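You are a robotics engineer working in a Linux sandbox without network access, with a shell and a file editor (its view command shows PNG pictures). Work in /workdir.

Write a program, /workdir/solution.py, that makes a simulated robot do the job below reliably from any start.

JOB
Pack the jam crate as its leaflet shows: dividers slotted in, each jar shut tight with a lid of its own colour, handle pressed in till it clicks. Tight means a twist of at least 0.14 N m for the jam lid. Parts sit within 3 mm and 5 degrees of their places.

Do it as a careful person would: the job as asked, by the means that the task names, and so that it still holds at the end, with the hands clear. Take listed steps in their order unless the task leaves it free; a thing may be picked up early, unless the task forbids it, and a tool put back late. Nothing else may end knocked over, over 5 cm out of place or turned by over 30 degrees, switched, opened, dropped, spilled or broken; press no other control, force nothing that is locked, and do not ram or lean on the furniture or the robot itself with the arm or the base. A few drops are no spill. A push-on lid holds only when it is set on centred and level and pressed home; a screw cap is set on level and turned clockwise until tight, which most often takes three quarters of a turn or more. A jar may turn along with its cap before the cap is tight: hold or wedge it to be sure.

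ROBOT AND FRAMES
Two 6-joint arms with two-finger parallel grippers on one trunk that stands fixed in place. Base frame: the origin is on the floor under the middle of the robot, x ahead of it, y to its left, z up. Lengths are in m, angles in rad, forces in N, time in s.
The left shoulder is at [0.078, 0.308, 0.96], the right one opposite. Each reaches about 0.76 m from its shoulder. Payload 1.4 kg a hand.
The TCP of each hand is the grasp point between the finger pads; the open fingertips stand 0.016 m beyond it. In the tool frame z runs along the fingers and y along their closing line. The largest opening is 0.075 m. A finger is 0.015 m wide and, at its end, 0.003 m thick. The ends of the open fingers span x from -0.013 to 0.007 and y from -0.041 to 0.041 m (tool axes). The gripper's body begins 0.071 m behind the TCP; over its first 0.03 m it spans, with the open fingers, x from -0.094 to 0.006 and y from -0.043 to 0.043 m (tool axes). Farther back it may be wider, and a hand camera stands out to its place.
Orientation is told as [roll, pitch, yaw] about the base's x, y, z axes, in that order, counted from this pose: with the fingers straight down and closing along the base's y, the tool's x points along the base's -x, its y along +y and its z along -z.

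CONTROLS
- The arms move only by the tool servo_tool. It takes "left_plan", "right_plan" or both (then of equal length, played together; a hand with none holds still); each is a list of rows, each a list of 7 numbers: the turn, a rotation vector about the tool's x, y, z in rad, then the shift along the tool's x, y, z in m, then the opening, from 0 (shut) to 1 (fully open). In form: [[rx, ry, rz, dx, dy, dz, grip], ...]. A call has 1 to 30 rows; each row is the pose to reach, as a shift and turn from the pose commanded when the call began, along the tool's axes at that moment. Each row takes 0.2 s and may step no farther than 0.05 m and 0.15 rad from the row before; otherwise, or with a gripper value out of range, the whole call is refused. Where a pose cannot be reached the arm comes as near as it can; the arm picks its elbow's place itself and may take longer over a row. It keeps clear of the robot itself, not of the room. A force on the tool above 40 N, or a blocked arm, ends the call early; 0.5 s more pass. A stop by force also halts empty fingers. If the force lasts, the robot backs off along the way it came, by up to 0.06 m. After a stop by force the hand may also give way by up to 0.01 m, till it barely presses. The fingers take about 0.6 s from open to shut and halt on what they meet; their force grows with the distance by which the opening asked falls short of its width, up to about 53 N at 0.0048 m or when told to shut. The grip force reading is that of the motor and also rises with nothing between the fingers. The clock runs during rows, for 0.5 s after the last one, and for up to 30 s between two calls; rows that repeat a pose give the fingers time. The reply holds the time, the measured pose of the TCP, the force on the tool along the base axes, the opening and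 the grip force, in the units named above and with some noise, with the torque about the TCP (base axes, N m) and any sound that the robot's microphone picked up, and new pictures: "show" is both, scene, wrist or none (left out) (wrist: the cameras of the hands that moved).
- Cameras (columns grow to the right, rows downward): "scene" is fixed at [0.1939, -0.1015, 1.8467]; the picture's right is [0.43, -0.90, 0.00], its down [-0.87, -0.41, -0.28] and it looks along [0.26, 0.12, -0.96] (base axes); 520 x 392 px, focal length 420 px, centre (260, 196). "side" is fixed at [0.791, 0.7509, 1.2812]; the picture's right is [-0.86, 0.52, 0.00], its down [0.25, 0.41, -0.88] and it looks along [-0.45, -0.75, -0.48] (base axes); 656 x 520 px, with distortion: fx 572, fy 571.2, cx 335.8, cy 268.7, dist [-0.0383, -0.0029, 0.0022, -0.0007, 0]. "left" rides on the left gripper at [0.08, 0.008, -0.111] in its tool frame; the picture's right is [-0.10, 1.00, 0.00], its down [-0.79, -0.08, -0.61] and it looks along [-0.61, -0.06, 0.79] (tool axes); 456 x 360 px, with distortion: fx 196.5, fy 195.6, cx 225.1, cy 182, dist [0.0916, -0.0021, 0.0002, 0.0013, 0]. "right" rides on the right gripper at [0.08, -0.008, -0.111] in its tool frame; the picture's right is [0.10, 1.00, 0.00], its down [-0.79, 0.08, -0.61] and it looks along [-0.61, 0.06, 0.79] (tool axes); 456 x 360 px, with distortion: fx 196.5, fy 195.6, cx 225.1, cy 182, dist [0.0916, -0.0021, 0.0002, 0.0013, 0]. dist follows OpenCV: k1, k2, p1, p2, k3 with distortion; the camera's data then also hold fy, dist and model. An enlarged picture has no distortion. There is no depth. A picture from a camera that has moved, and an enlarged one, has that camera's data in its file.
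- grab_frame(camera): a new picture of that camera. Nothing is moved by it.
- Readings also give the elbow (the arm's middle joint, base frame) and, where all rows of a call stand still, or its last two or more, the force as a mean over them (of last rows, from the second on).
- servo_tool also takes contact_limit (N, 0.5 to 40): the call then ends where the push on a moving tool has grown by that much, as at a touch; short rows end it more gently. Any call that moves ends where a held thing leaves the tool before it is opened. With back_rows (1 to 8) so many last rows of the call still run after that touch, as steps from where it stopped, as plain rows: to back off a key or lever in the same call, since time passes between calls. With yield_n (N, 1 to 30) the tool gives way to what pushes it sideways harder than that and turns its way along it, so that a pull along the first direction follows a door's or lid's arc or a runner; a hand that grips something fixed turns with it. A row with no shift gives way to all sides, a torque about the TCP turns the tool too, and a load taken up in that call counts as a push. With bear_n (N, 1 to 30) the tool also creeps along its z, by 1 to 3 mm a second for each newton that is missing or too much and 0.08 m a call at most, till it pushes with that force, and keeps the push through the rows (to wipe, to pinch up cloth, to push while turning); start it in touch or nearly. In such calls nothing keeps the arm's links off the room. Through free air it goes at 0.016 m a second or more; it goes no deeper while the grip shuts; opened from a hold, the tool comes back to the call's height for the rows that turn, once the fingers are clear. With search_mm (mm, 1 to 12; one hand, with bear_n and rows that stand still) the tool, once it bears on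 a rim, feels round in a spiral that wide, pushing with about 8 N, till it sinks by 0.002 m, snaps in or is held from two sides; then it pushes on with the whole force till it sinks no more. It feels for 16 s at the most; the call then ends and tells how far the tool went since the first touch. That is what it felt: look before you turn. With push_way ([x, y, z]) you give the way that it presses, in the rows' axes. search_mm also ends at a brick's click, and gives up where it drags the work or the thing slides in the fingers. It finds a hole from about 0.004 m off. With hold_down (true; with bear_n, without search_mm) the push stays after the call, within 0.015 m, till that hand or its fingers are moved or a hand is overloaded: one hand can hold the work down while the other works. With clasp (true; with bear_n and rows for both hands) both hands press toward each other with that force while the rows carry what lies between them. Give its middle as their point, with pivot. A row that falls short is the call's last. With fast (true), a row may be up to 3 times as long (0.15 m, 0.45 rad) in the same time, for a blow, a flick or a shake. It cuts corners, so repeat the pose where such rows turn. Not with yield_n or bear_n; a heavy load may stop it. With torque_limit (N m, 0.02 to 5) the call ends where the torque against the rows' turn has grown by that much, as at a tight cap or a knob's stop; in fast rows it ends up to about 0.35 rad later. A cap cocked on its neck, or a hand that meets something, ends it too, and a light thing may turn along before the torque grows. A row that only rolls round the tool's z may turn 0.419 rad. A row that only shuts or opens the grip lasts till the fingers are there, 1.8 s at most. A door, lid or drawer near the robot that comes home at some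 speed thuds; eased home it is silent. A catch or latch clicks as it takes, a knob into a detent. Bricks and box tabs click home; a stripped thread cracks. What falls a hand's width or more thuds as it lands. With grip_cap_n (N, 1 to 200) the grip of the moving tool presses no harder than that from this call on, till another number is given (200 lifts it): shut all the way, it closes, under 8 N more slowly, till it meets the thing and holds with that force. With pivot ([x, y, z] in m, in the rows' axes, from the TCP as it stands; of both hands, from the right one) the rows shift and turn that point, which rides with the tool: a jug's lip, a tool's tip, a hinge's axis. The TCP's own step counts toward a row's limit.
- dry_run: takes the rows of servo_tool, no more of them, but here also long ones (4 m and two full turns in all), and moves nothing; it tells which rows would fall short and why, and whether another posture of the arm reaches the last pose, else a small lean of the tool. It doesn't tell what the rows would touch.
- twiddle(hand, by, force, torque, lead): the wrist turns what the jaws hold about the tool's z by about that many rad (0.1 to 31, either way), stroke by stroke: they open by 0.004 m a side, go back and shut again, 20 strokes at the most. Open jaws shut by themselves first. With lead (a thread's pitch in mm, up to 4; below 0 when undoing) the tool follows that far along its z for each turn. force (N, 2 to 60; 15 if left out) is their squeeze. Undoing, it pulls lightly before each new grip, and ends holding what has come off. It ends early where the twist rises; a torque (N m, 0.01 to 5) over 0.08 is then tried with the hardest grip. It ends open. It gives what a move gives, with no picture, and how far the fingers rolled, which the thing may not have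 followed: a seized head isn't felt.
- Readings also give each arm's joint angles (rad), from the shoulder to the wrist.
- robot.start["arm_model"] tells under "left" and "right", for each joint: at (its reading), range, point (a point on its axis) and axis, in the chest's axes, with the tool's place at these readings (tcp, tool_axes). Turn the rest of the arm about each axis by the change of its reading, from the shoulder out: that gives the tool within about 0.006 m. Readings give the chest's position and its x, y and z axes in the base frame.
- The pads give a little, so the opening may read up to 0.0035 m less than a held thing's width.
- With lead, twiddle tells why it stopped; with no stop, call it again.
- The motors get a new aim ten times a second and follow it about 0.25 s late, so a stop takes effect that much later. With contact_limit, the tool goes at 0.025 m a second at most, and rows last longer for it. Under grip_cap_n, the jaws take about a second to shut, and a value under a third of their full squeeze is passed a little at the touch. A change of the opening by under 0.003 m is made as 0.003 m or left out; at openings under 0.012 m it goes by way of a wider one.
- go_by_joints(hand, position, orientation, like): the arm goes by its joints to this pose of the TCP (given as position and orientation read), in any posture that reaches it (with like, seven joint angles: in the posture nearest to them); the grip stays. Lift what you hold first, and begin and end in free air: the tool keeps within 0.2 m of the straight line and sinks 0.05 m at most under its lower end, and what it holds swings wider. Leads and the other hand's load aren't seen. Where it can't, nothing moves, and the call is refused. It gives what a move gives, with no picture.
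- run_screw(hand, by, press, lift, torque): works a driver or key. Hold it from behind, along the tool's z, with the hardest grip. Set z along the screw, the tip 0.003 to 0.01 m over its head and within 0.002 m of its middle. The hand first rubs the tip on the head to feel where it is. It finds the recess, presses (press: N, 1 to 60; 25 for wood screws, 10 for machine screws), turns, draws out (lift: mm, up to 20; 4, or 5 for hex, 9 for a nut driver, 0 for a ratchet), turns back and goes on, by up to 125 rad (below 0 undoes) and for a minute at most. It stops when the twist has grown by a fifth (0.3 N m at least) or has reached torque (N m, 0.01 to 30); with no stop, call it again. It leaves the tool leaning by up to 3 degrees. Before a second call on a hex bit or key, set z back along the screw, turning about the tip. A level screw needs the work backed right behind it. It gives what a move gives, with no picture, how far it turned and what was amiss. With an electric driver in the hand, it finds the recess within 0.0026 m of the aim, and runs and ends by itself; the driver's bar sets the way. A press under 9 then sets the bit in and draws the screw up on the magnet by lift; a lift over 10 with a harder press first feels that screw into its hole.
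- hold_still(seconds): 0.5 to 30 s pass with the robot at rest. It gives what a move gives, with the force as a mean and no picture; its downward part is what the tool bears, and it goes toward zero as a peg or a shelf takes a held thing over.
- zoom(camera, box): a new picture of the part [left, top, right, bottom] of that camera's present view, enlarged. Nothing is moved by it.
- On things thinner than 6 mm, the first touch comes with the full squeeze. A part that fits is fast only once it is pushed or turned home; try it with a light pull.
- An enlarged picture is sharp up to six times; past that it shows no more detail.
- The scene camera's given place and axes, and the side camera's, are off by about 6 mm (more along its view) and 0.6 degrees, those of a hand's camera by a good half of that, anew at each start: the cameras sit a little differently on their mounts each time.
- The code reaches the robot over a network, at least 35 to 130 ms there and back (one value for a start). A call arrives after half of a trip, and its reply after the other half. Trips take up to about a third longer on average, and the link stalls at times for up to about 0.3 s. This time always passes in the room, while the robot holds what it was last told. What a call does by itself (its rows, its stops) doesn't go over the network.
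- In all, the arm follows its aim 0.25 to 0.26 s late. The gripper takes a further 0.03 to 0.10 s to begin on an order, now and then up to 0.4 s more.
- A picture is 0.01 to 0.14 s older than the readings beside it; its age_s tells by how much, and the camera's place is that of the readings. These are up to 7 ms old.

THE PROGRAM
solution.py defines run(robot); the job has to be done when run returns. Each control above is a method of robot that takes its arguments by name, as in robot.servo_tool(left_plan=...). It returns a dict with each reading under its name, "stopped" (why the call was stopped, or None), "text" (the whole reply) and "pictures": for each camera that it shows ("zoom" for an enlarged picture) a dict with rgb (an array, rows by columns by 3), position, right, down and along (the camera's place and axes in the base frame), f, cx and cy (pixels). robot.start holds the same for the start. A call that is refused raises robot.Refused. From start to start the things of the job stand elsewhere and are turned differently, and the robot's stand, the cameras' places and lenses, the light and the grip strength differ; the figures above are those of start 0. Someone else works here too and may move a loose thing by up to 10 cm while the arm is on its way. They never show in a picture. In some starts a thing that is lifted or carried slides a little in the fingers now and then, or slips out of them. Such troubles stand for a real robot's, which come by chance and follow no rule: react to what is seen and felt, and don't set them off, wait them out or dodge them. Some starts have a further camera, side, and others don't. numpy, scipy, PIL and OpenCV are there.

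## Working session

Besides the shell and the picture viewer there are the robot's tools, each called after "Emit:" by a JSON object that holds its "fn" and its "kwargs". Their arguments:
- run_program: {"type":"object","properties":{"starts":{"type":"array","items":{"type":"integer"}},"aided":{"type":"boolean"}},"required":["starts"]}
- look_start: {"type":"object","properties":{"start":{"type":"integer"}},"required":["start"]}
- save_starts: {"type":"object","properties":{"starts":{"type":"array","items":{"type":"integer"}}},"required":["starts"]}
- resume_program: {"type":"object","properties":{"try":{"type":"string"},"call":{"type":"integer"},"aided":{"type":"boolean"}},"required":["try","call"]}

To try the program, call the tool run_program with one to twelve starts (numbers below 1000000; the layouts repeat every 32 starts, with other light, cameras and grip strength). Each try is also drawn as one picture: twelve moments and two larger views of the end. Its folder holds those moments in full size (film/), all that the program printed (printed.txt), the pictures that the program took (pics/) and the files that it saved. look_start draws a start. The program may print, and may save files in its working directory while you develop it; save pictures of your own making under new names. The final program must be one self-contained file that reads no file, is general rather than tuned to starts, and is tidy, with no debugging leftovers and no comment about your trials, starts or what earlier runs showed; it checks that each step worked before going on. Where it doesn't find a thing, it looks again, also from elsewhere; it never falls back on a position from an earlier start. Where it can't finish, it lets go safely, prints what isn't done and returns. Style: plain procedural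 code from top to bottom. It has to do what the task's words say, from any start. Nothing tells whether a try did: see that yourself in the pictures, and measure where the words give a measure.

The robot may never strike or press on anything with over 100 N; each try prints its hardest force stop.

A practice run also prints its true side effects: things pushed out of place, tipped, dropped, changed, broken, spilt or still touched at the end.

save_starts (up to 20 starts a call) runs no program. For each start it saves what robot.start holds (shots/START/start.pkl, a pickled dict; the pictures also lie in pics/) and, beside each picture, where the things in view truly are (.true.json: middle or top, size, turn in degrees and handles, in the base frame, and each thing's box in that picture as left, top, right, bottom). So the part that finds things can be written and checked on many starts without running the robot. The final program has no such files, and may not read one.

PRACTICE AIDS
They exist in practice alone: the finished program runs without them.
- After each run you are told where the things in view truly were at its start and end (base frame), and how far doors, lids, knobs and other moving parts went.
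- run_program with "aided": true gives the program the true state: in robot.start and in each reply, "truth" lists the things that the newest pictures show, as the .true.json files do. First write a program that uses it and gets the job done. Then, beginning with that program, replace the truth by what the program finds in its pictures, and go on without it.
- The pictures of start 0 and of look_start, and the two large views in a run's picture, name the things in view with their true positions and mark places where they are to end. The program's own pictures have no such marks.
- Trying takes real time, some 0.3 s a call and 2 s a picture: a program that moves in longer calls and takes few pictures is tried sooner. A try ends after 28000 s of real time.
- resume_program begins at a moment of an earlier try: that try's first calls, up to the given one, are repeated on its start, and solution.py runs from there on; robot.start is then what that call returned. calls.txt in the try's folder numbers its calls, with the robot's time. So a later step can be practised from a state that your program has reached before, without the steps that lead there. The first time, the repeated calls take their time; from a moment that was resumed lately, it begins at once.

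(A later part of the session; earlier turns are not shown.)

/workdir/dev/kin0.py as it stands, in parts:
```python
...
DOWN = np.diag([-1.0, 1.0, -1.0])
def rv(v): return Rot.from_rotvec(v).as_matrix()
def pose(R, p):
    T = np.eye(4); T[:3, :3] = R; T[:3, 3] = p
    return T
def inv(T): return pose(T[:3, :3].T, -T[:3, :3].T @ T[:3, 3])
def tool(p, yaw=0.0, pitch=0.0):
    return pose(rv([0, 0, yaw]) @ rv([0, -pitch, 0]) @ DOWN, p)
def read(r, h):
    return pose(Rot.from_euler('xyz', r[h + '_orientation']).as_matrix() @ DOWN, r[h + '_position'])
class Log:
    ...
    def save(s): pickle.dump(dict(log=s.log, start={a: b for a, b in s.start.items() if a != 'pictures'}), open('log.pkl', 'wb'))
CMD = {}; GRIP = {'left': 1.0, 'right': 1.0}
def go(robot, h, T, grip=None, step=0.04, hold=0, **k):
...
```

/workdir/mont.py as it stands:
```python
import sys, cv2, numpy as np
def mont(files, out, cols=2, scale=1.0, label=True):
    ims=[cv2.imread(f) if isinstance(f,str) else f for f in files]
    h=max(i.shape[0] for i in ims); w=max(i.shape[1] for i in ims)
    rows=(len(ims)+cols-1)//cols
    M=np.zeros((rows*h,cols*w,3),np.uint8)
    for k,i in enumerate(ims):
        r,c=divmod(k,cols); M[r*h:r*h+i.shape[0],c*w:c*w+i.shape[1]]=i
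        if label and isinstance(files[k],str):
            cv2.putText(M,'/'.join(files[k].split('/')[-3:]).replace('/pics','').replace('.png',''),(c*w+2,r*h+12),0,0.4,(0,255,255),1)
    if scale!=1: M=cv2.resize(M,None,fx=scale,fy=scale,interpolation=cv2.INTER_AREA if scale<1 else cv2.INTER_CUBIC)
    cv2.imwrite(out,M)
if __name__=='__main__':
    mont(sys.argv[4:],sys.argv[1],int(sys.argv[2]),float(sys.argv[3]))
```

View /workdir/v/a.png

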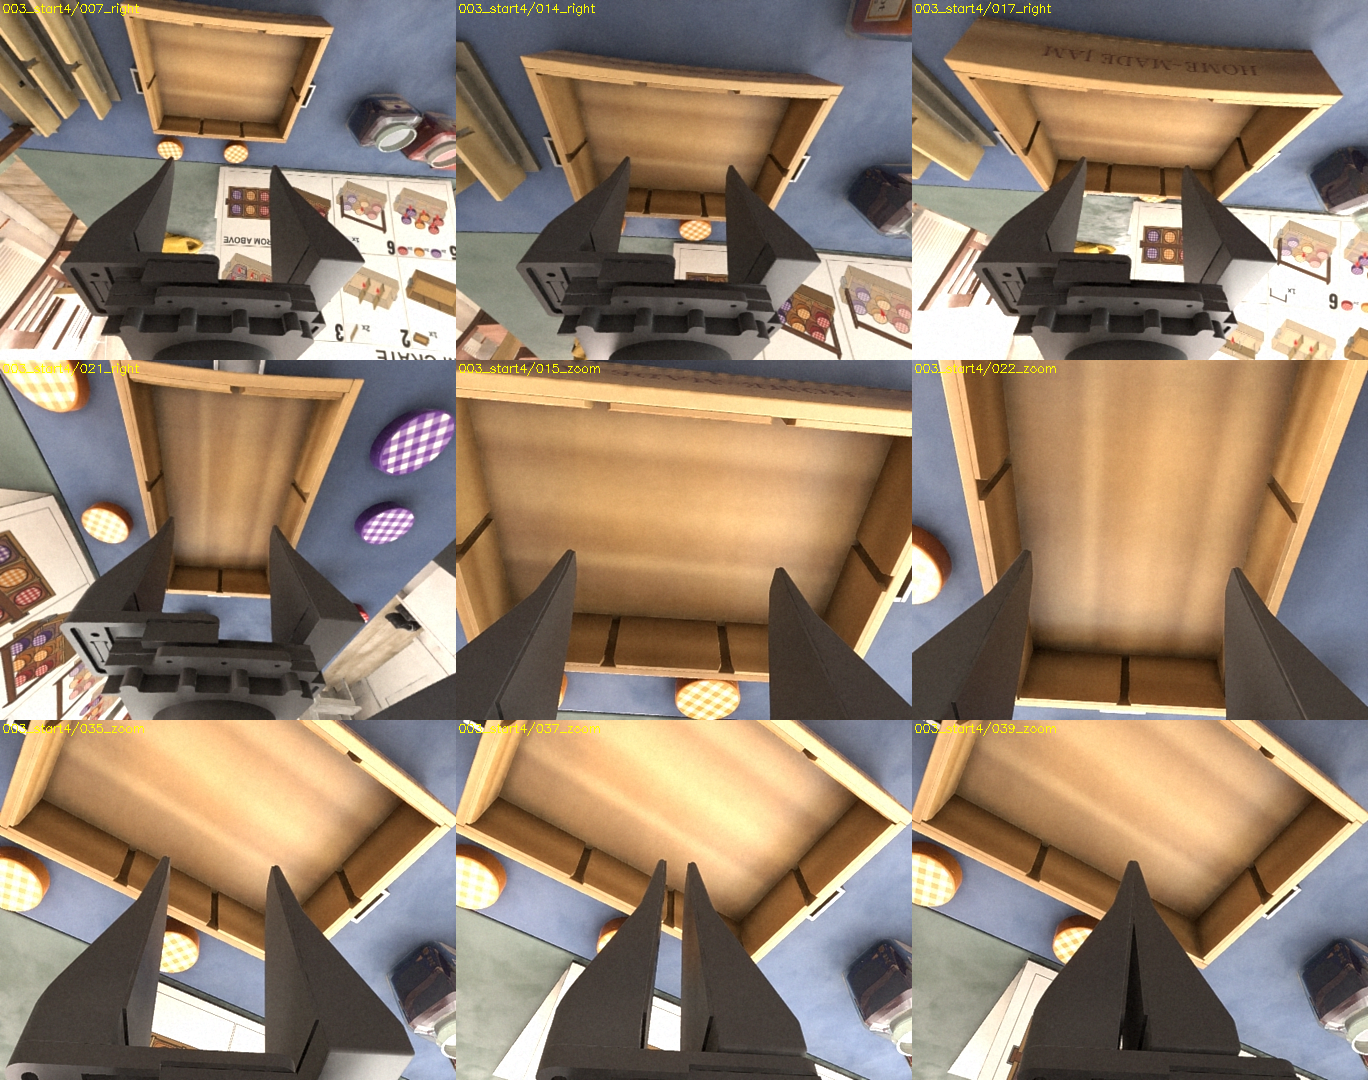

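View /workdir/v/b.png

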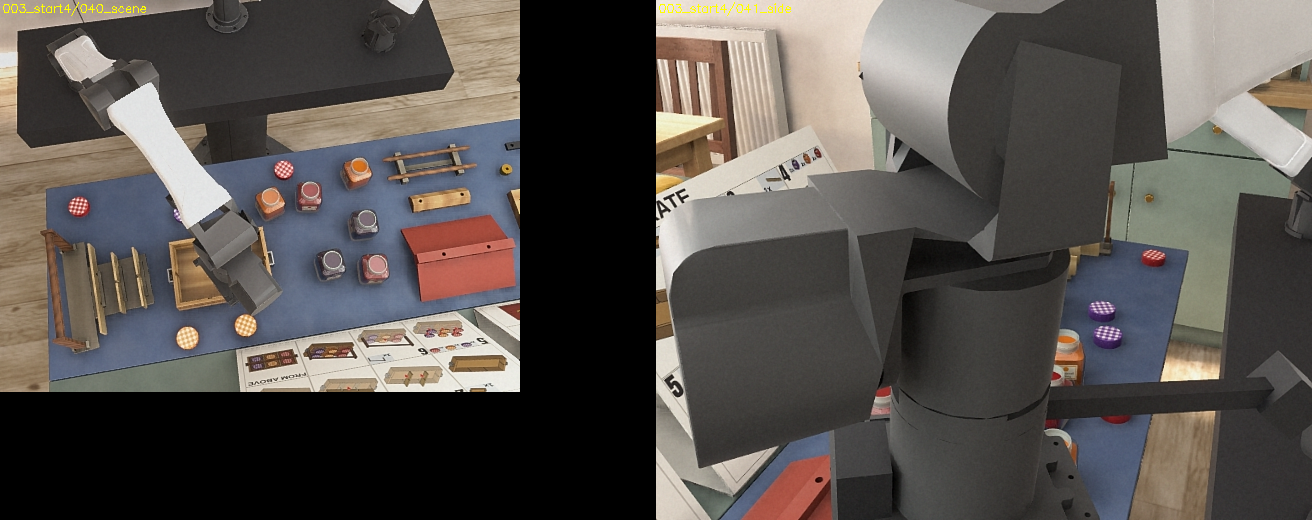

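```bash
cd /workdir; cat >> dev/kin0.py <<'EOF'
def proj(p, X):
    d = np.atleast_2d(X) - p['position']
    x = d @ p['right'] / (d @ p['along']); y = d @ p['down'] / (d @ p['along'])
    if 'dist' in p:
        k1, k2, p1, p2, k3 = p['dist']; r2 = x*x + y*y; k = 1 + k1*r2 + k2*r2*r2 + k3*r2**3
        x, y = x*k + 2*p1*x*y + p2*(r2 + 2*x*x), y*k + p1*(r2 + 2*y*y) + 2*p2*x*y
    return np.stack([p['f']*x + p['cx'], p.get('fy', p['f'])*y + p['cy']], 1)
def zoom_at(robot, cam, p, X, mag):
    u, v = proj(p, X)[0]; H, W = p['rgb'].shape[:2]
    w, h = W/mag/2, H/mag/2
    u = np.clip(u, w, W-w); v = np.clip(v, h, H-h)
    return robot.zoom(camera=cam, box=[int(u-w), int(v-h), int(u+w), int(v+h)])['pictures']['zoom']
EOF
cat > dev/e2.py <<'EOF'
def run(robot):
    robot = Log(robot)
    for h in ('left', 'right'): CMD[h] = read(robot.start, h)
    r = go(robot, 'left', tool([0.25, 0.4, 0.98], 0.4))
    tr = robot.start['truth']
    T = {t['name']: np.array(t['centre']) for t in tr}
    c = T['jam crate']
    def view(h, p, yaw, pitch, targets, tag):
        robot.tag = tag
        go(robot, h, tool(p, yaw, pitch))
        p = robot.grab_frame(camera=h)['pictures'][h]
        for X, m in targets: zoom_at(robot, h, p, X, m)
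    h = 'right'
    view(h, c+[0.0,0.0,0.10], 0.0, 0.0, [(c,1.5)], 'crate')
    view(h, c+[0.02,0.0,0.05], 0.0, 0.0, [(c+[0.056,0.028,0.02],4)], 'crate')
    view(h, c+[0.0,0.0,0.10], 1.57, 0.0, [(c,1.5)], 'crate')
    view(h, c+[0.0,-0.03,0.04], 1.57, 0.0, [(c+[0,-0.093,0.02],3)], 'crate')
    view(h, c+[0.0,-0.06,0.05], 1.0, 0.0, [(c+[0,-0.093,0.02],3)], 'crate')
    view(h, c+[0.0,-0.06,0.10], 0.0, 0.0, [(c+[0,-0.093,0.02],3)], 'crate')
    d = T['long divider']
    view(h, d+[0.0,0.04,0.19], 0.0, 0.0, [(d,2)], 'rack')
    view(h, d+[0.0,0.04,0.19], -1.4, 0.4, [(d,2),(d+[0,-0.05,0.05],1.5)], 'rack')
    view(h, d+[0.0,0.07,0.05], -1.4, 0.3, [(d+[0,0.04,0],1.6)], 'rack')
    go(robot, h, tool(d+[0,0.07,0.2], -1.4, 0.0))
    view(h, d+[-0.17,-0.03,0.2], 0.0, 0.0, [], 'rack')
    view(h, d+[-0.16,-0.03,0.04], 0.0, 0.3, [(d+[-0.09,-0.06,0],4)], 'rack')
    view(h, [0.30,-0.35,0.79], 0.0, 0.0, [([0.285,-0.356,0.747],3)], 'lid')
    go(robot, h, tool([0.3,-0.35,0.95], 0, 0.0))
    h = 'left'
    j = np.array([0.312, 0.21, 0.79])
    view(h, j+[0,0,0.06], 0.0, 0.0, [(j,2.5)], 'jar')
    view(h, j+[-0.01,0,0.05], 0.0, 0.6, [(j,2.5)], 'jar')
    view(h, [0.5,0.05,0.93], -0.2, 0.5, [([0.8,0.1,0.85],2)], 'leaflet')
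    go(robot, 'left', tool([0.35, 0.08, 0.95], 0, 0))
    view('right', [0.35,-0.12,0.95], 1.57, 0.9, [([0.37,0.08,1.0],2)], 'hand')
    go(robot, 'left', tool([0.35, 0.08, 0.95], 1.2, 0))
    view('right', [0.35,-0.12,0.95], 1.57, 0.9, [([0.37,0.08,1.0],2)], 'hand')
    robot.save()
EOF
cat dev/kin0.py dev/e2.py > solution.py
```

```text
(no output)
```

Emit:
{"fn": "run_program", "kwargs": {"starts": [4], "aided": true}}

```text
start 4: the program ran to its end; ended at 47 s after 56 calls; force stops 0; side effects: none; picture: runs/004_start4/film.png
truly, at the start (base frame, m): jam crate middle [0.461, -0.09, 0.76], turned -89.0 degrees; short divider middle [0.454, -0.245, 0.763], turned 5.0 degrees; short divider middle [0.458, -0.285, 0.763], turned 5.0 degrees; long divider middle [0.461, -0.325, 0.763], turned 5.0 degrees; strawberry jam jar middle [0.347, 0.103, 0.773], turned -99.0 degrees; strawberry jam jar middle [0.512, 0.195, 0.773], turned 84.0 degrees; apricot jam jar middle [0.348, 0.024, 0.773], turned 19.0 degrees; apricot jam jar middle [0.312, 0.21, 0.773], turned -170.0 degrees; damson jam jar middle [0.491, 0.115, 0.773], turned -86.0 degrees; damson jam jar middle [0.423, 0.197, 0.773], turned -3.0 degrees; jam lid middle [0.273, 0.067, 0.747], turned 46.0 degrees; jam lid middle [0.285, -0.356, 0.747], turned -107.0 degrees; jam lid middle [0.577, -0.17, 0.747], turned 99.0 degrees; jam lid middle [0.573, -0.061, 0.747], turned 150.0 degrees; jam lid middle [0.334, -0.149, 0.747], turned 115.0 degrees; jam lid middle [0.312, -0.083, 0.747], turned -179.0 degrees
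truly, at the end (base frame, m): jam crate middle [0.461, -0.09, 0.76], turned -89.0 degrees; short divider middle [0.454, -0.245, 0.763], turned 5.0 degrees; short divider middle [0.458, -0.285, 0.763], turned 5.0 degrees; long divider middle [0.461, -0.325, 0.763], turned 5.0 degrees; strawberry jam jar middle [0.347, 0.103, 0.773], turned -99.0 degrees; strawberry jam jar middle [0.512, 0.195, 0.773], turned 84.0 degrees; apricot jam jar middle [0.348, 0.024, 0.773], turned 19.0 degrees; apricot jam jar middle [0.312, 0.21, 0.773], turned -170.0 degrees; damson jam jar middle [0.491, 0.115, 0.773], turned -86.0 degrees; damson jam jar middle [0.423, 0.197, 0.773], turned -3.0 degrees; jam lid middle [0.273, 0.067, 0.747], turned 46.0 degrees; jam lid middle [0.285, -0.356, 0.747], turned -107.0 degrees; jam lid middle [0.577, -0.17, 0.747], turned 99.0 degrees; jam lid middle [0.573, -0.061, 0.747], turned 150.0 degrees; jam lid middle [0.334, -0.149, 0.747], turned 115.0 degrees; jam lid middle [0.312, -0.083, 0.747], turned -179.0 degrees
```

```bash
cd /workdir; D=$(ls -d runs/* | tail -1); ls $D/pics/*zoom.png | tr '\n' ' ';  python3 mont.py v/a.png 3 1 $(ls $D/pics/*zoom.png | head -9); python3 mont.py v/b.png 3 1 $(ls $D/pics/*zoom.png | tail -n +10)
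```

```text
runs/004_start4/pics/004_zoom.png runs/004_start4/pics/008_zoom.png runs/004_start4/pics/011_zoom.png runs/004_start4/pics/015_zoom.png runs/004_start4/pics/018_zoom.png runs/004_start4/pics/021_zoom.png runs/004_start4/pics/025_zoom.png runs/004_start4/pics/028_zoom.png runs/004_start4/pics/029_zoom.png runs/004_start4/pics/033_zoom.png runs/004_start4/pics/040_zoom.png runs/004_start4/pics/043_zoom.png runs/004_start4/pics/048_zoom.png runs/004_start4/pics/051_zoom.png runs/004_start4/pics/054_zoom.png runs/004_start4/pics/059_zoom.png runs/004_start4/pics/064_zoom.png 
```

View /workdir/v/a.png

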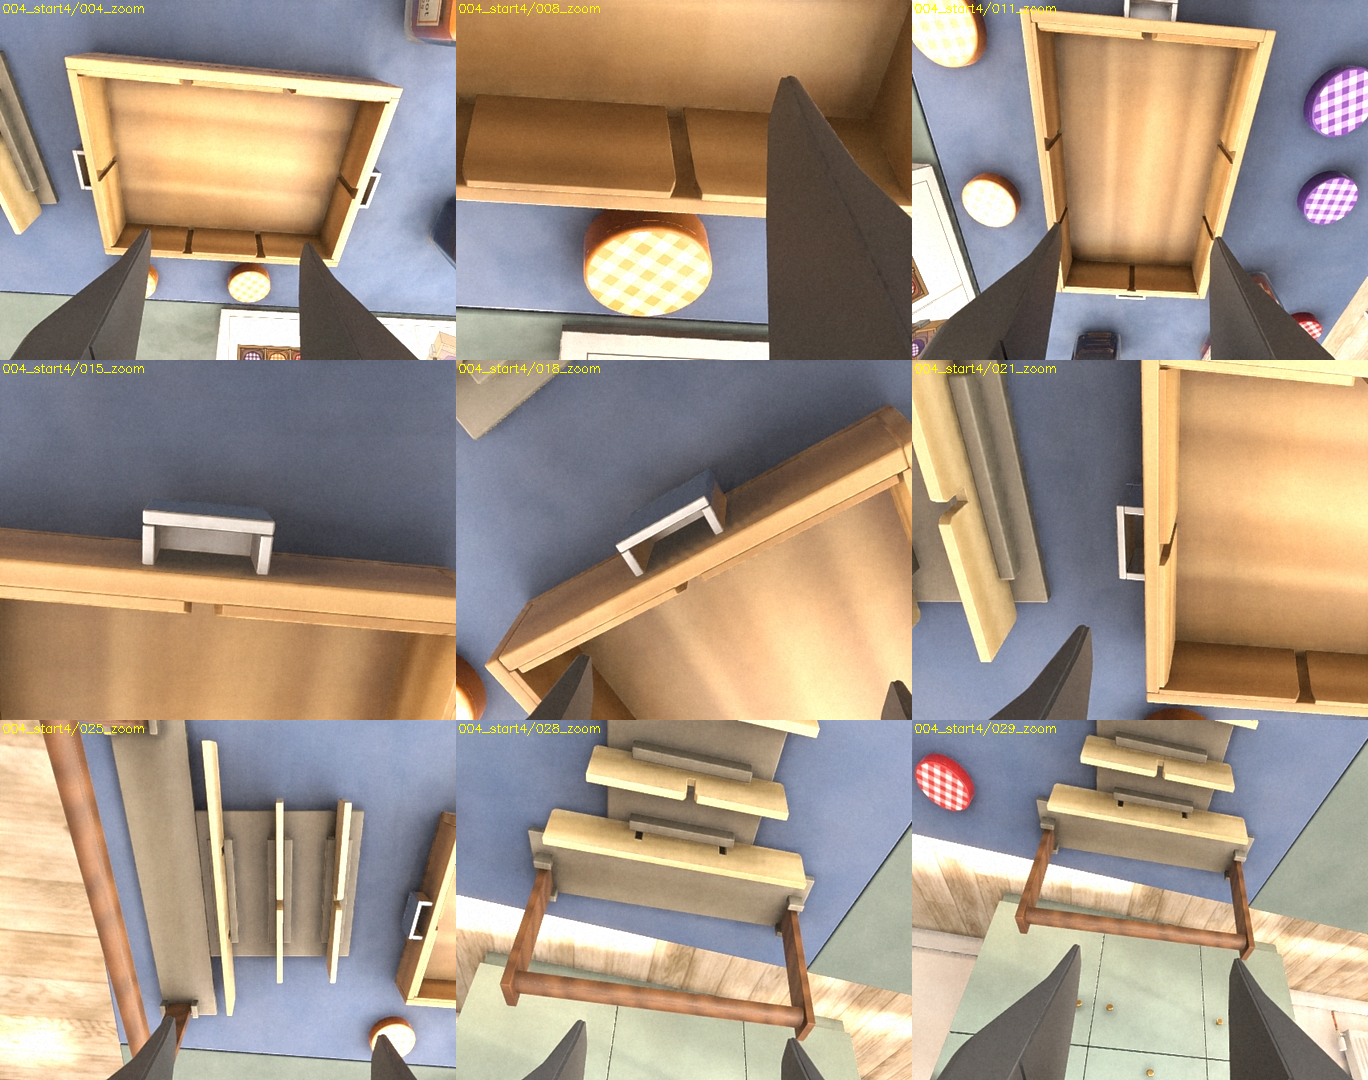

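View /workdir/v/b.png

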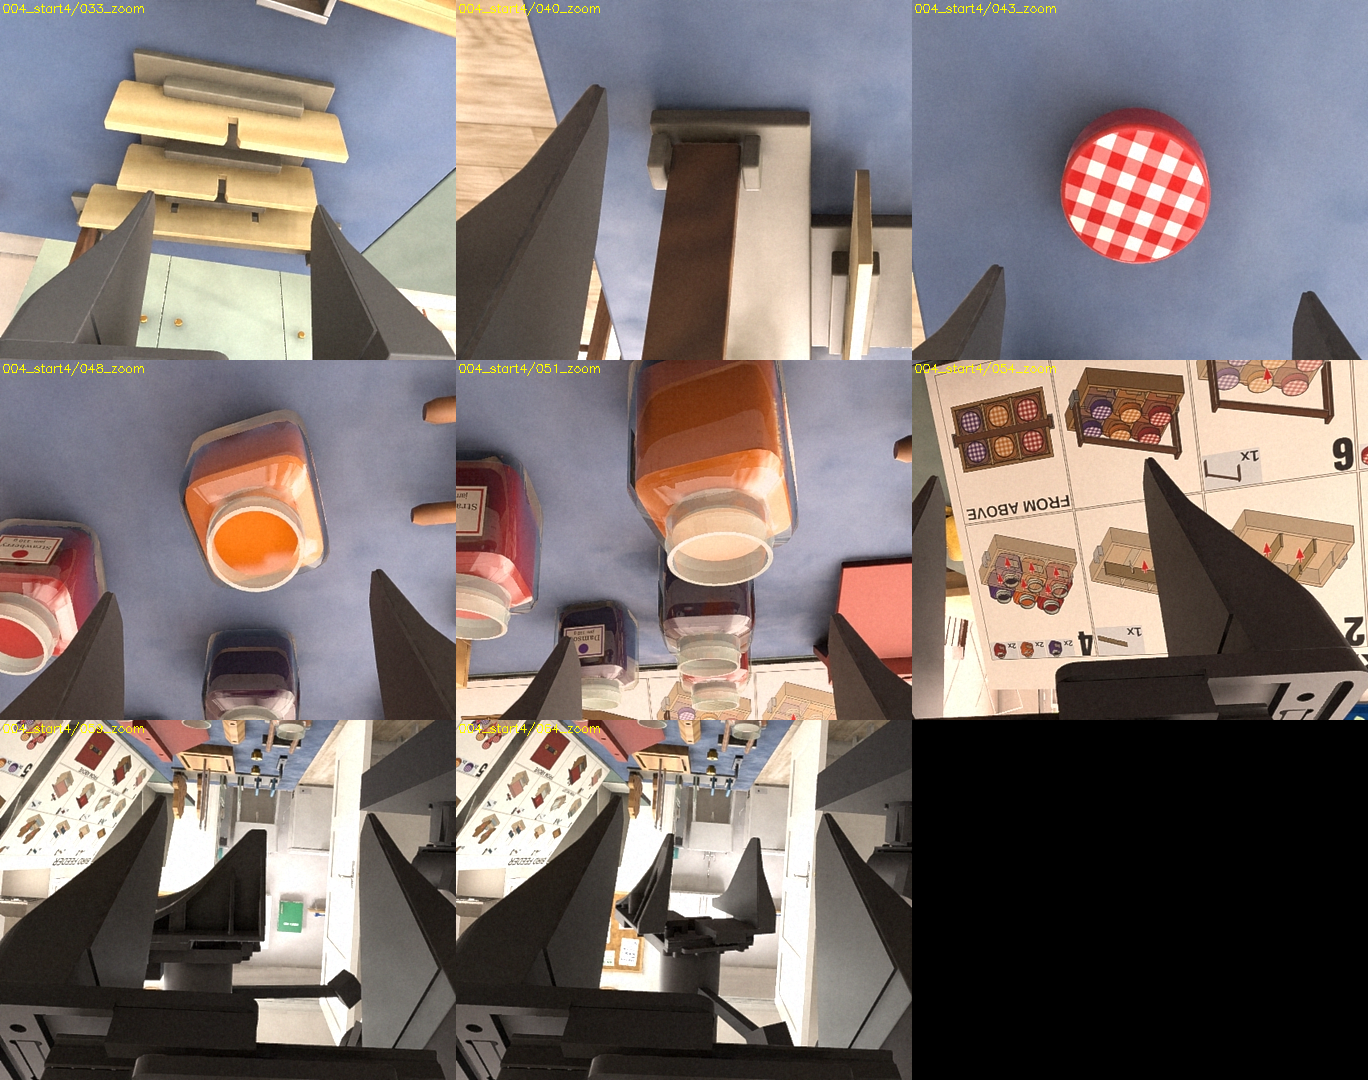

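```bash
cd /workdir; cat > dev/off.py <<'EOF'
import numpy as np, cv2, json, pickle, glob, os, sys
from scipy.spatial.transform import Rotation as Rot
from scipy.optimize import least_squares
from scipy.ndimage import map_coordinates, gaussian_filter
sys.path.insert(0,'/workdir'); sys.path.insert(0,'/workdir/dev')
from mont import mont
from kin0 import rv,pose,inv,tool,read,DOWN
np.set_printoptions(precision=4,suppress=True,linewidth=170)
def load(f):
    p={k:(np.array(v) if isinstance(v,list) else v) for k,v in json.load(open(f.replace('.png','.json'))).items()}
    p['rgb']=cv2.imread(f)[:,:,::-1].copy(); p['file']=f
    if 'dist' in p:
        K=np.array([[p['f'],0,p['cx']-.5],[0,p['fy'],p['cy']-.5],[0,0,1]]); K2=K.copy(); K2[1,1]=p['f']
        p['rgb']=cv2.undistort(p['rgb'],K,p['dist'].astype(float),None,K2)
    U,_,V=np.linalg.svd(np.stack([p['right'],p['down'],p['along']],1))
    p['T']=pose(U@V,p['position']); return p
def prj(p,T,X):
    d=(X-T[:3,3])@T[:3,:3]
    return d[...,:2]/d[...,2:]*p['f']+[p['cx']-.5,p['cy']-.5]
def ray(p,T,uv):
    uv=np.atleast_2d(uv); return np.c_[(uv-[p['cx']-.5,p['cy']-.5])/p['f'],np.ones(len(uv))]@T[:3,:3].T
def onz(p,T,uv,z):
    r=ray(p,T,uv); return T[:3,3]+r*((z-T[2,3])/r[:,2])[:,None]
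def dpose(x,c=np.zeros(3)):
    R=rv(x[:3]); return pose(R,c-R@c+x[3:6])
def hidden(X,eye,boxes,eps=3e-4):
    h=np.zeros(len(X),bool); d=eye-X; d=np.where(abs(d)<1e-9,1e-9,d)
    for lo,hi in boxes:
        t0=(np.array(lo)+eps-X)/d; t1=(np.array(hi)-eps-X)/d
        a=np.minimum(t0,t1).max(1); b=np.maximum(t0,t1).min(1)
        h|=(a<b)&(b>0)&(a<1)
    return h
def sample(segs,ns):
    X=[];D=[]
    for (a,b),n in zip(segs,ns):
        a=np.array(a,float);b=np.array(b,float); t=(np.arange(n)+1)/(n+1)
        X.append(a+t[:,None]*(b-a)); D.append(np.tile((b-a)/np.linalg.norm(b-a),(n,1)))
    return np.vstack(X),np.vstack(D)
def edges(p,uv,nrm,R,sig=0.8):
    if 'sm' not in p: p['sm']=cv2.GaussianBlur(p['rgb'].astype(np.float32),(0,0),sig)
    s=np.arange(-R-1,R+1.01,0.5); tg=np.c_[-nrm[:,1],nrm[:,0]]
    prof=0
    for o in (-2,-1,0,1,2):
        q=(uv[:,None]+s[None,:,None]*nrm[:,None]+o*tg[:,None]).astype(np.float32)
        prof=prof+cv2.remap(p['sm'],q[...,0],q[...,1],cv2.INTER_LINEAR,borderMode=cv2.BORDER_REPLICATE)/5
    g=np.linalg.norm(prof[:,2:]-prof[:,:-2],axis=2); s=s[1:-1]
    pk=(g[:,1:-1]>=g[:,:-2])&(g[:,1:-1]>g[:,2:])
    sc=np.where(pk,np.minimum(g[:,1:-1],25)*np.exp(-.5*(s[1:-1]/(R*.6))**2),0)
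    k=sc.argmax(1)+1; i=np.arange(len(uv)); a,b,c=g[i,k-1],g[i,k],g[i,k+1]
    off=s[k]+.5*.5*(a-c)/np.minimum(a-2*b+c,-1e-6)
    return off,np.where(sc.max(1)>0,b,0)
def draw(p,uv,s=2,col=(0,255,0),im=None):
    if im is None: im=cv2.resize(p['rgb'][:,:,::-1],None,fx=s,fy=s,interpolation=cv2.INTER_CUBIC)
    for u in uv:
        if np.abs(u).max()<5000: cv2.circle(im,(int(((u[0]+.5)*s-.5)*16),int(((u[1]+.5)*s-.5)*16)),12,col,-1,cv2.LINE_AA,4)
    return im
def grid(f,box,s):
    im=cv2.imread(f)[box[1]:box[3],box[0]:box[2]]; im=cv2.resize(im,None,fx=s,fy=s,interpolation=cv2.INTER_CUBIC)
    return im
def getlog(d): return pickle.load(open(d+'/log.pkl','rb'))
def pics_with_readings(d):
    L=getlog(d); fs=sorted(f for f in glob.glob(d+'/pics/*.png') if not os.path.basename(f).startswith('000'))
    out=[]; last=L['start']; k=0
    for e in L['log']:
        if 'left_position' in e['reply']: last=e['reply']
        for c in e['reply']['pictures']:
            out.append(dict(file=fs[k],cam=e['args'].get('camera',c),kind=c,read=last,tag=e['tag'],truth=e['reply'].get('truth'),n=e['n'])); k+=1
    return out
EOF
cat > t3.py <<'EOF'
from dev.off import *
P='runs/004_start4/pics/'
a=grid(P+'004_zoom.png',(50,40,420,290),3.5); cv2.imwrite('v/a.png',a)
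EOF
python3 t3.py
```

```text
(no output)
```

View /workdir/v/a.png

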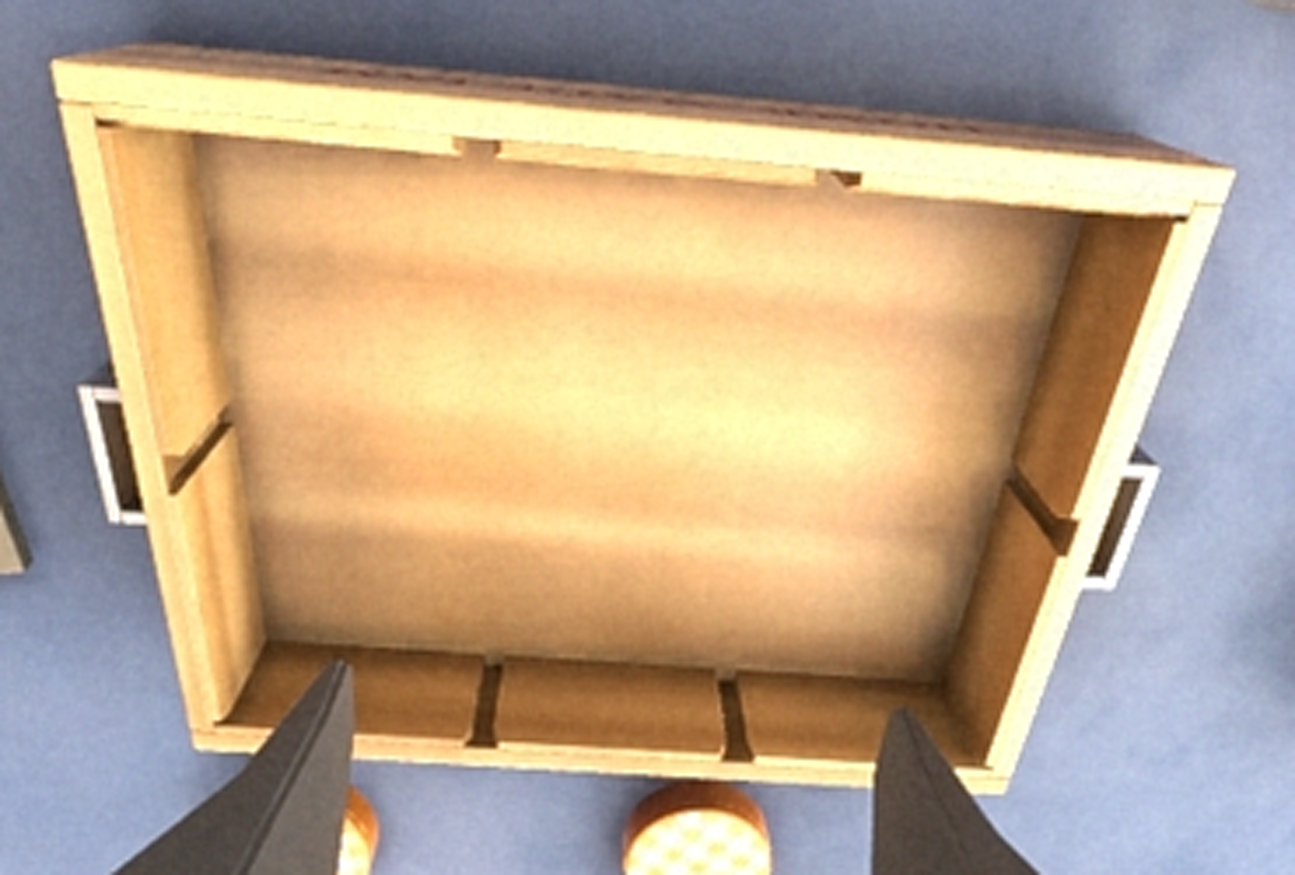

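```bash
cd /workdir; cat > t4.py <<'EOF'
from dev.off import *
names='a b h wall liner floor gx gw flare ltop sw st sz0 sz1 fl_h'.split()
g0=dict(a=.0905,b=.0625,h=.04,wall=.005,liner=.0025,floor=.005,gx=.028,gw=.0025,flare=.004,ltop=.039,sw=.014,st=.002,sz0=.01,sz1=.036,fl_h=.005,so=.1005)
def geom(g):
    a,b,h,w,l,f=g['a'],g['b'],g['h'],g['wall'],g['liner'],g['floor']; S=[];B=[];N=[]
    def add(p,q,n): S.append((p,q));N.append(n)
    for s in (1,-1):
        add((-a,s*b,h),(a,s*b,h),24); add((s*a,-b,h),(s*a,b,h),16)
        add((-a,s*b,0),(a,s*b,0),16); add((s*a,-b,0),(s*a,b,0),12)
        add((-a+w+l,s*(b-w-l),f),(a-w-l,s*(b-w-l),f),20); add((s*(a-w-l),-b+w+l,f),(s*(a-w-l),b-w-l,f),14)
        add((-a+w+l,s*(b-w-l),g['ltop']),(a-w-l,s*(b-w-l),g['ltop']),20); add((s*(a-w-l),-b+w+l,g['ltop']),(s*(a-w-l),b-w-l,g['ltop']),14)
        for t in (1,-1):
            add((s*a,t*b,0),(s*a,t*b,h),4)
            for u in (1,-1):
                add((t*g['gx']+u*g['gw'],s*(b-w-l),f),(t*g['gx']+u*g['gw'],s*(b-w-l),.032),5)
            add((s*(a-w-l),t*g['gw'],f),(s*(a-w-l),t*g['gw'],.032),5)
            add((s*a,t*g['sw'],g['sz1']),(s*g['so'],t*g['sw'],g['sz1']),3)
            add((s*a,t*(g['sw']-g['st']),g['sz1']),(s*(g['so']-g['st']),t*(g['sw']-g['st']),g['sz1']),3)
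        add((s*g['so'],-g['sw'],g['sz1']),(s*g['so'],g['sw'],g['sz1']),6)
        add((s*(g['so']-g['st']),-g['sw']+g['st'],g['sz1']),(s*(g['so']-g['st']),g['sw']-g['st'],g['sz1']),6)
        for lo,hi in [((-a,b-w,0),(a,b,h)),((a-w,-b,0),(a,b,h)),((-a,b-w-l,0),(a,b,g['ltop'])),((a-w-l,-b,0),(a,b,g['ltop'])),((a,-g['sw'],g['sz0']),(g['so'],g['sw'],g['sz1']))]:
            lo,hi=np.array(lo),np.array(hi)
            if s<0: lo,hi=hi*[-1,-1,0]+lo*[0,0,1],lo*[-1,-1,0]+hi*[0,0,1]
            B.append((lo,hi))
    return S,N,B
def finger_mask(p):
    im=cv2.GaussianBlur(p['rgb'],(0,0),2).astype(int)
    m=((im.max(2)-im.min(2))<18)&(im.max(2)<115)
    m=cv2.morphologyEx(m.astype(np.uint8),cv2.MORPH_OPEN,np.ones((7,7)))
    return cv2.dilate(m,np.ones((15,15)))>0
def measure(p,T,g,R):
    S,N,B=geom(g); X,D=sample(S,N)
    uv=prj(p,T,X); t=prj(p,T,X+D*1e-4)-uv; t/=np.linalg.norm(t,axis=1)[:,None]; n=np.c_[-t[:,1],t[:,0]]
    H,W=p['rgb'].shape[:2]
    ok=~hidden(X,T[:3,3],B)&(uv[:,0]>4)&(uv[:,0]<W-4)&(uv[:,1]>4)&(uv[:,1]<H-4)&((X-T[:3,3])@T[:3,2]>0.02)
    if 'fm' not in p: p['fm']=finger_mask(p)
    i=np.where(ok)[0]; i=i[~p['fm'][uv[i,1].astype(int),uv[i,0].astype(int)]]
    off,st=edges(p,uv[i],n[i],R); k=st>5; i=i[k]
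    return i,uv[i]+off[k,None]*n[i],n[i]
def fit1(p,T,g,Rs):
    X,_=sample(*geom(g)[:2])
    for R in Rs:
        i,q,n=measure(p,T,g,R)
        r=least_squares(lambda x:np.r_[((prj(p,dpose(x)@T,X[i])-q)*n).sum(1),x[:3]*20,x[3:]*100],np.zeros(6),loss='cauchy',f_scale=max(.5,R/5),x_scale=[1,1,1,.1,.1,.1])
        T=dpose(r.x)@T
    return T,np.mean(abs(r.fun[:-6])<1),len(i)
if __name__=='__main__':
    Tc=pose(rv([0,0,np.radians(-89)]),[.461,-.09,.74])
    p=load('runs/004_start4/pics/004_zoom.png'); T=inv(Tc)@p['T']
    uv=np.array([(53,61),(1236,168),(1004,794),(192,748)])/3.5+[50,40]-.5
    f=lambda x:np.array([[x[6],-.0625,.04],[-x[6],-.0625,.04],[-x[6],.0625,.04],[x[6],.0625,.04]])
    r=least_squares(lambda x:(prj(p,dpose(x)@T,f(x))-uv).ravel(),np.r_[np.zeros(6),.09]); print(r.x,r.fun)
    E=dpose(r.x); g=dict(g0,a=r.x[6])
    V=[]
    for d,tag in [('runs/003_start4',None),('runs/004_start4','crate')]:
        for e in pics_with_readings(d):
            if e['cam']=='right' and e['tag']==tag:
                p=load(e['file']); p['e']=e
                if e['kind']=='right': T,q,n=fit1(p,E@inv(Tc)@p['T'],g,[20,20,14,14,10,7,5,3,3])
                else: T,q,n=fit1(p,T,g,[6,4,3,3])
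                V.append([p,T,q]); print(e['file'][-14:],round(q,2),n,end=' | ')
    pickle.dump((V,g),open('v/V.pkl','wb'))
    mont([draw(p,prj(p,T,sample(*geom(g)[:2])[0][measure(p,T,g,3)[0]]),1) for p,T,q in V if p['e']['kind']=='right'],'v/a.png',4,0.75)
EOF
python3 t4.py
```

```text
[-0.0077  0.0042 -0.0008  0.0006 -0.0038  0.0018  0.0911] [-0.2469 -0.282  -0.2806  0.2704  0.3632  0.0353  0.4051  0.0078]
/007_right.png 0.86 271 | s/008_zoom.png 0.72 197 | /010_right.png 0.81 262 | s/011_zoom.png 0.69 216 | /014_right.png 0.74 209 | s/015_zoom.png 0.82 156 | /017_right.png 0.77 252 | s/018_zoom.png 0.63 154 | /021_right.png 0.58 193 | s/022_zoom.png 0.64 150 | /024_right.png 0.77 203 | s/025_zoom.png 0.74 190 | /028_right.png 0.76 277 | s/029_zoom.png 0.68 181 | /031_right.png 0.89 194 | s/032_zoom.png 0.69 205 | s/035_zoom.png 0.62 159 | s/037_zoom.png 0.66 176 | s/039_zoom.png 0.69 159 | /003_right.png 0.76 251 | s/004_zoom.png 0.71 266 | /007_right.png 0.7 233 | s/008_zoom.png 0.78 41 | /010_right.png 0.66 227 | s/011_zoom.png 0.66 205 | /013_right.png 0.81 192 | s/015_zoom.png 0.97 39 | /017_right.png 0.86 200 | s/018_zoom.png 0.72 50 | /020_right.png 0.84 218 | s/021_zoom.png 0.81 91 | 
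```

View /workdir/v/a.png

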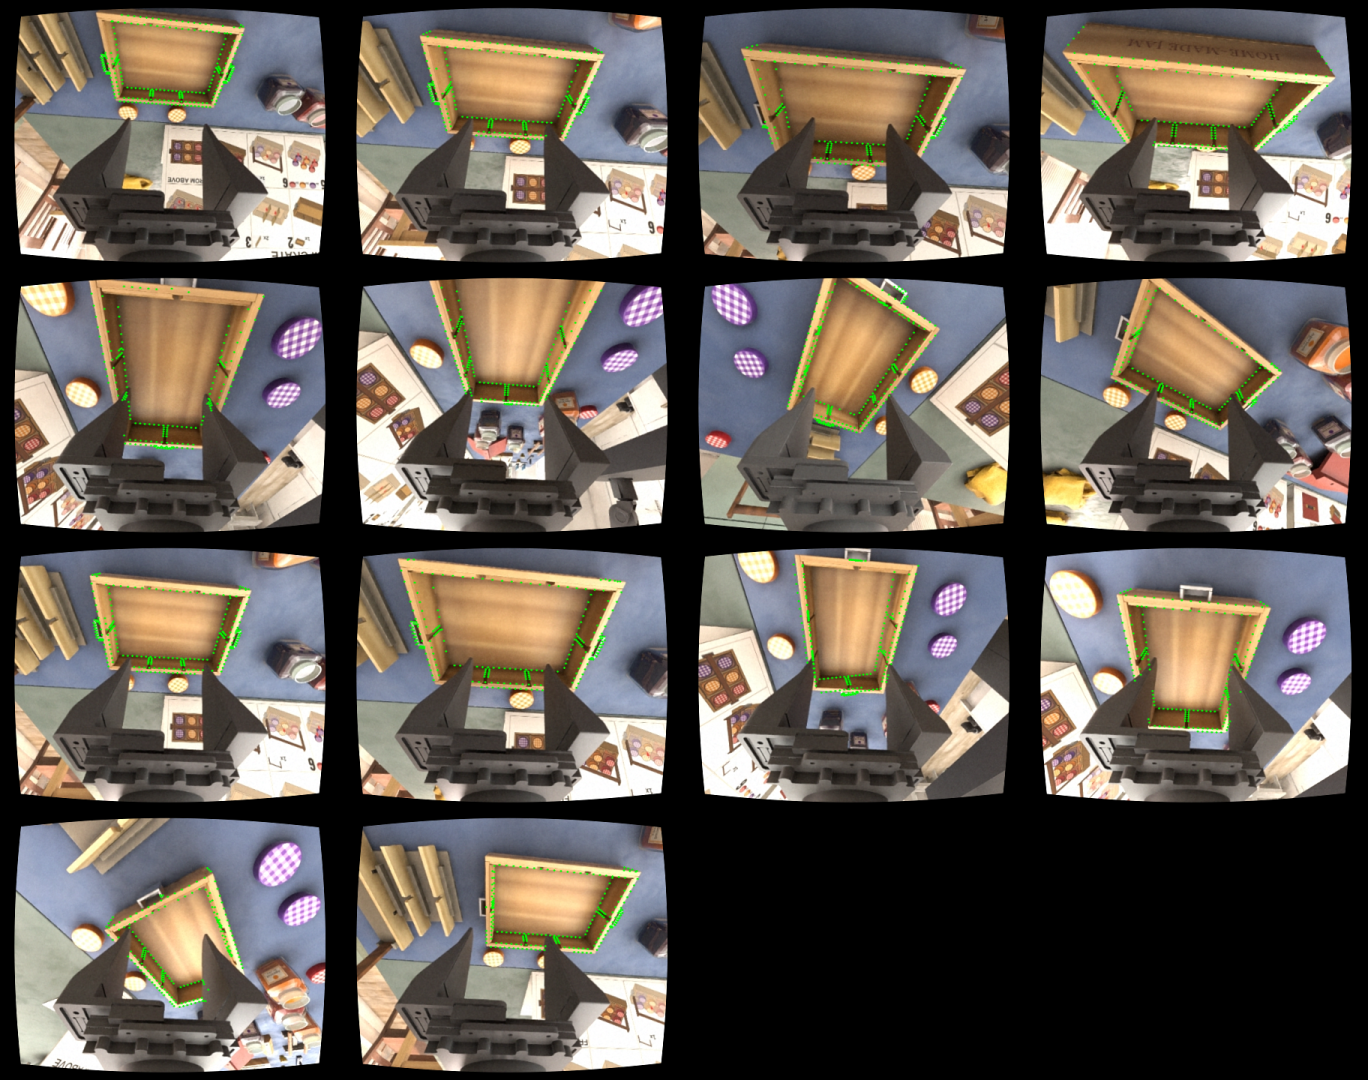

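```bash
cd /workdir; cat > t5.py <<'EOF'
from t4 import *
V,g=pickle.load(open('v/V.pkl','rb'))
Tc=pose(rv([0,0,np.radians(-89)]),[.461,-.09,.74])
good=['003_start4/pics/007','003_start4/pics/008','003_start4/pics/010','003_start4/pics/011','003_start4/pics/015','003_start4/pics/017','003_start4/pics/024','003_start4/pics/025','003_start4/pics/031','003_start4/pics/032','003_start4/pics/035','003_start4/pics/039','004_start4/pics/003','004_start4/pics/004','004_start4/pics/011','004_start4/pics/008']
G=[v for v in V if any(k in v[0]['file'] for k in good)]
# scene and side views of start 0
T0=pose(rv([0,0,np.radians(-84)]),[.604,-.107,.74])
for f,uv in [('006',[(163,69),(438,158),(387,336),(104,240)]),('010',[(263,348),(80,152),(366,67),(563,242)])]:
    p=load(f'runs/002_start0/pics/{f}_zoom.png'); T=inv(T0)@p['T']; a=.0911
    X=np.array([[-a,.0625,.04],[a,.0625,.04],[a,-.0625,.04],[-a,-.0625,.04]])
    r=least_squares(lambda x:np.r_[(prj(p,dpose(x)@T,X)-uv).ravel(),x[:3]*200,x[3:]*300],np.zeros(6)); T,q,n=fit1(p,dpose(r.x)@T,g,[4,3,3]); print(q,n)
    G.append([p,T,q])
free=[k for k in g if k not in('b','flare','sz0','fl_h','wall')]
for R in [4,4,3,3,2,2,2]:
    M=[measure(p,T,g,R) for p,T,q in G]
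    def res(x):
        gg=dict(g,**{k:g[k]+x[i] for i,k in enumerate(free)}); X,_=sample(*geom(gg)[:2]); o=len(free)
        return np.concatenate([((prj(p,dpose(x[o+6*j:o+6*j+6])@T,X[m[0]])-m[1])*m[2]).sum(1) for j,((p,T,q),m) in enumerate(zip(G,M))]+[x*10])
    r=least_squares(res,np.zeros(len(free)+6*len(G)),loss='cauchy',f_scale=.5,max_nfev=12,x_scale='jac')
    g=dict(g,**{k:g[k]+r.x[i] for i,k in enumerate(free)})
    for j,v in enumerate(G): v[1]=dpose(r.x[len(free)+6*j:][:6])@v[1]
    print(np.mean(abs(r.fun)<1).round(2),{k:round(float(g[k])*1000,2) for k in free})
pickle.dump((G,g),open('v/G.pkl','wb'))
for p,T,q in G[:-2]:
    Tt=read(p['e']['read'],'right'); E=Tc@T@inv(p['T']); 
    print(p['file'][5:8],p['file'][-14:],'tcp err mm',((E@Tt)[:3,3]-Tt[:3,3]).round(4)*1000,'deg',np.degrees(Rot.from_matrix(E[:3,:3]).as_rotvec()).round(2),p['e']['read']['right_joint angles'])
mont([draw(p,prj(p,T,sample(*geom(g)[:2])[0][measure(p,T,g,3)[0]]),1.4 if p['rgb'].shape[1]<500 else 1) for p,T,q in G[-5:-1]],'v/a.png',2,1)
EOF
python3 t5.py
```

```text
0.765 200
0.7947598253275109 229
0.84 {'a': 90.73, 'h': 39.4, 'liner': 2.03, 'floor': 3.08, 'gx': 28.48, 'gw': 2.35, 'ltop': 39.59, 'sw': 13.83, 'st': 2.18, 'sz1': 35.17, 'so': 99.66}
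0.85 {'a': 90.7, 'h': 39.56, 'liner': 2.04, 'floor': 3.2, 'gx': 28.47, 'gw': 2.33, 'ltop': 39.88, 'sw': 13.17, 'st': 2.48, 'sz1': 33.79, 'so': 100.41}
0.88 {'a': 90.71, 'h': 39.65, 'liner': 2.07, 'floor': 3.28, 'gx': 28.48, 'gw': 2.34, 'ltop': 40.01, 'sw': 13.01, 'st': 2.54, 'sz1': 33.53, 'so': 100.65}
0.88 {'a': 90.72, 'h': 39.66, 'liner': 2.08, 'floor': 3.3, 'gx': 28.47, 'gw': 2.34, 'ltop': 40.03, 'sw': 13.01, 'st': 2.54, 'sz1': 33.54, 'so': 100.65}
0.91 {'a': 90.7, 'h': 39.69, 'liner': 2.09, 'floor': 3.35, 'gx': 28.48, 'gw': 2.35, 'ltop': 40.06, 'sw': 13.01, 'st': 2.54, 'sz1': 33.59, 'so': 100.63}
0.92 {'a': 90.7, 'h': 39.75, 'liner': 2.1, 'floor': 3.41, 'gx': 28.48, 'gw': 2.35, 'ltop': 40.13, 'sw': 13.01, 'st': 2.54, 'sz1': 33.64, 'so': 100.64}
0.92 {'a': 90.7, 'h': 39.75, 'liner': 2.09, 'floor': 3.39, 'gx': 28.48, 'gw': 2.34, 'ltop': 40.12, 'sw': 13.01, 'st': 2.54, 'sz1': 33.64, 'so': 100.64}
003 /007_right.png tcp err mm [-4.9 -2.2  0.2] deg [0.83 0.24 0.29] [0.471, 0.714, 0.0, 1.115, 1.122, 1.656, 0.463]
003 s/008_zoom.png tcp err mm [-5.5 -1.5  0.2] deg [0.62 0.05 0.26] [0.471, 0.714, 0.0, 1.115, 1.122, 1.656, 0.463]
003 /010_right.png tcp err mm [-5.4 -0.8  0.4] deg [0.5  0.14 0.28] [0.457, 0.866, 0.0, 1.126, 1.059, 1.616, 0.456]
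003 s/011_zoom.png tcp err mm [-5.2 -0.2  0.3] deg [0.28 0.27 0.25] [0.457, 0.866, 0.0, 1.126, 1.059, 1.616, 0.456]
003 s/015_zoom.png tcp err mm [-4.1 -1.5  1.1] deg [0.2  0.38 0.08] [0.442, 1.021, 0.0, 1.021, 1.101, 1.571, 0.443]
003 /017_right.png tcp err mm [-5.2 -2.3 -0.7] deg [0.21 0.54 0.13] [0.506, 0.686, 0.0, 1.649, 0.457, 1.754, 0.471]
003 /024_right.png tcp err mm [-2.7 -7.7 -0.6] deg [-0.43  0.11  0.2 ] [0.435, 0.703, 0.0, 1.431, 0.838, 1.211, -1.101]
003 s/025_zoom.png tcp err mm [-2.6 -7.7 -0.4] deg [-0.42  0.1   0.26] [0.435, 0.703, 0.0, 1.431, 0.838, 1.211, -1.101]
003 /031_right.png tcp err mm [-4.5 -3.6  0.2] deg [ 0.17 -0.1  -0.16] [0.482, 1.016, 0.0, 0.86, 1.26, 1.571, -0.012]
003 s/032_zoom.png tcp err mm [-4.6 -2.7  0.6] deg [-0.29 -0.04 -0.27] [0.482, 1.016, 0.0, 0.86, 1.26, 1.571, -0.012]
003 s/035_zoom.png tcp err mm [-3.3 -6.   2.7] deg [1.1  1.05 0.2 ] [0.482, 1.016, 0.0, 0.871, 1.257, 1.569, -0.014]
003 s/039_zoom.png tcp err mm [-4.5 -3.2  0.3] deg [-0.33  0.03 -0.23] [0.48, 1.016, 0.0, 0.862, 1.26, 1.569, -0.017]
004 /003_right.png tcp err mm [-3.7 -1.7  0.7] deg [ 0.52 -0.24 -0.06] [0.436, 0.979, 0.0, 0.848, 1.307, 1.566, 0.438]
004 s/004_zoom.png tcp err mm [-3.7 -1.5  0.5] deg [ 0.43 -0.09 -0.06] [0.436, 0.979, 0.0, 0.848, 1.307, 1.566, 0.438]
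004 s/008_zoom.png tcp err mm [-5.3  0.5  1.1] deg [0.07 0.33 0.1 ] [0.426, 1.124, 0.0, 0.78, 1.243, 1.566, 0.426]
004 s/011_zoom.png tcp err mm [ 19.5   0.5 -11.8] deg [-0.2  14.78 -0.05] [0.562, 0.894, 0.0, 1.028, 1.227, 1.573, -1.0]
```

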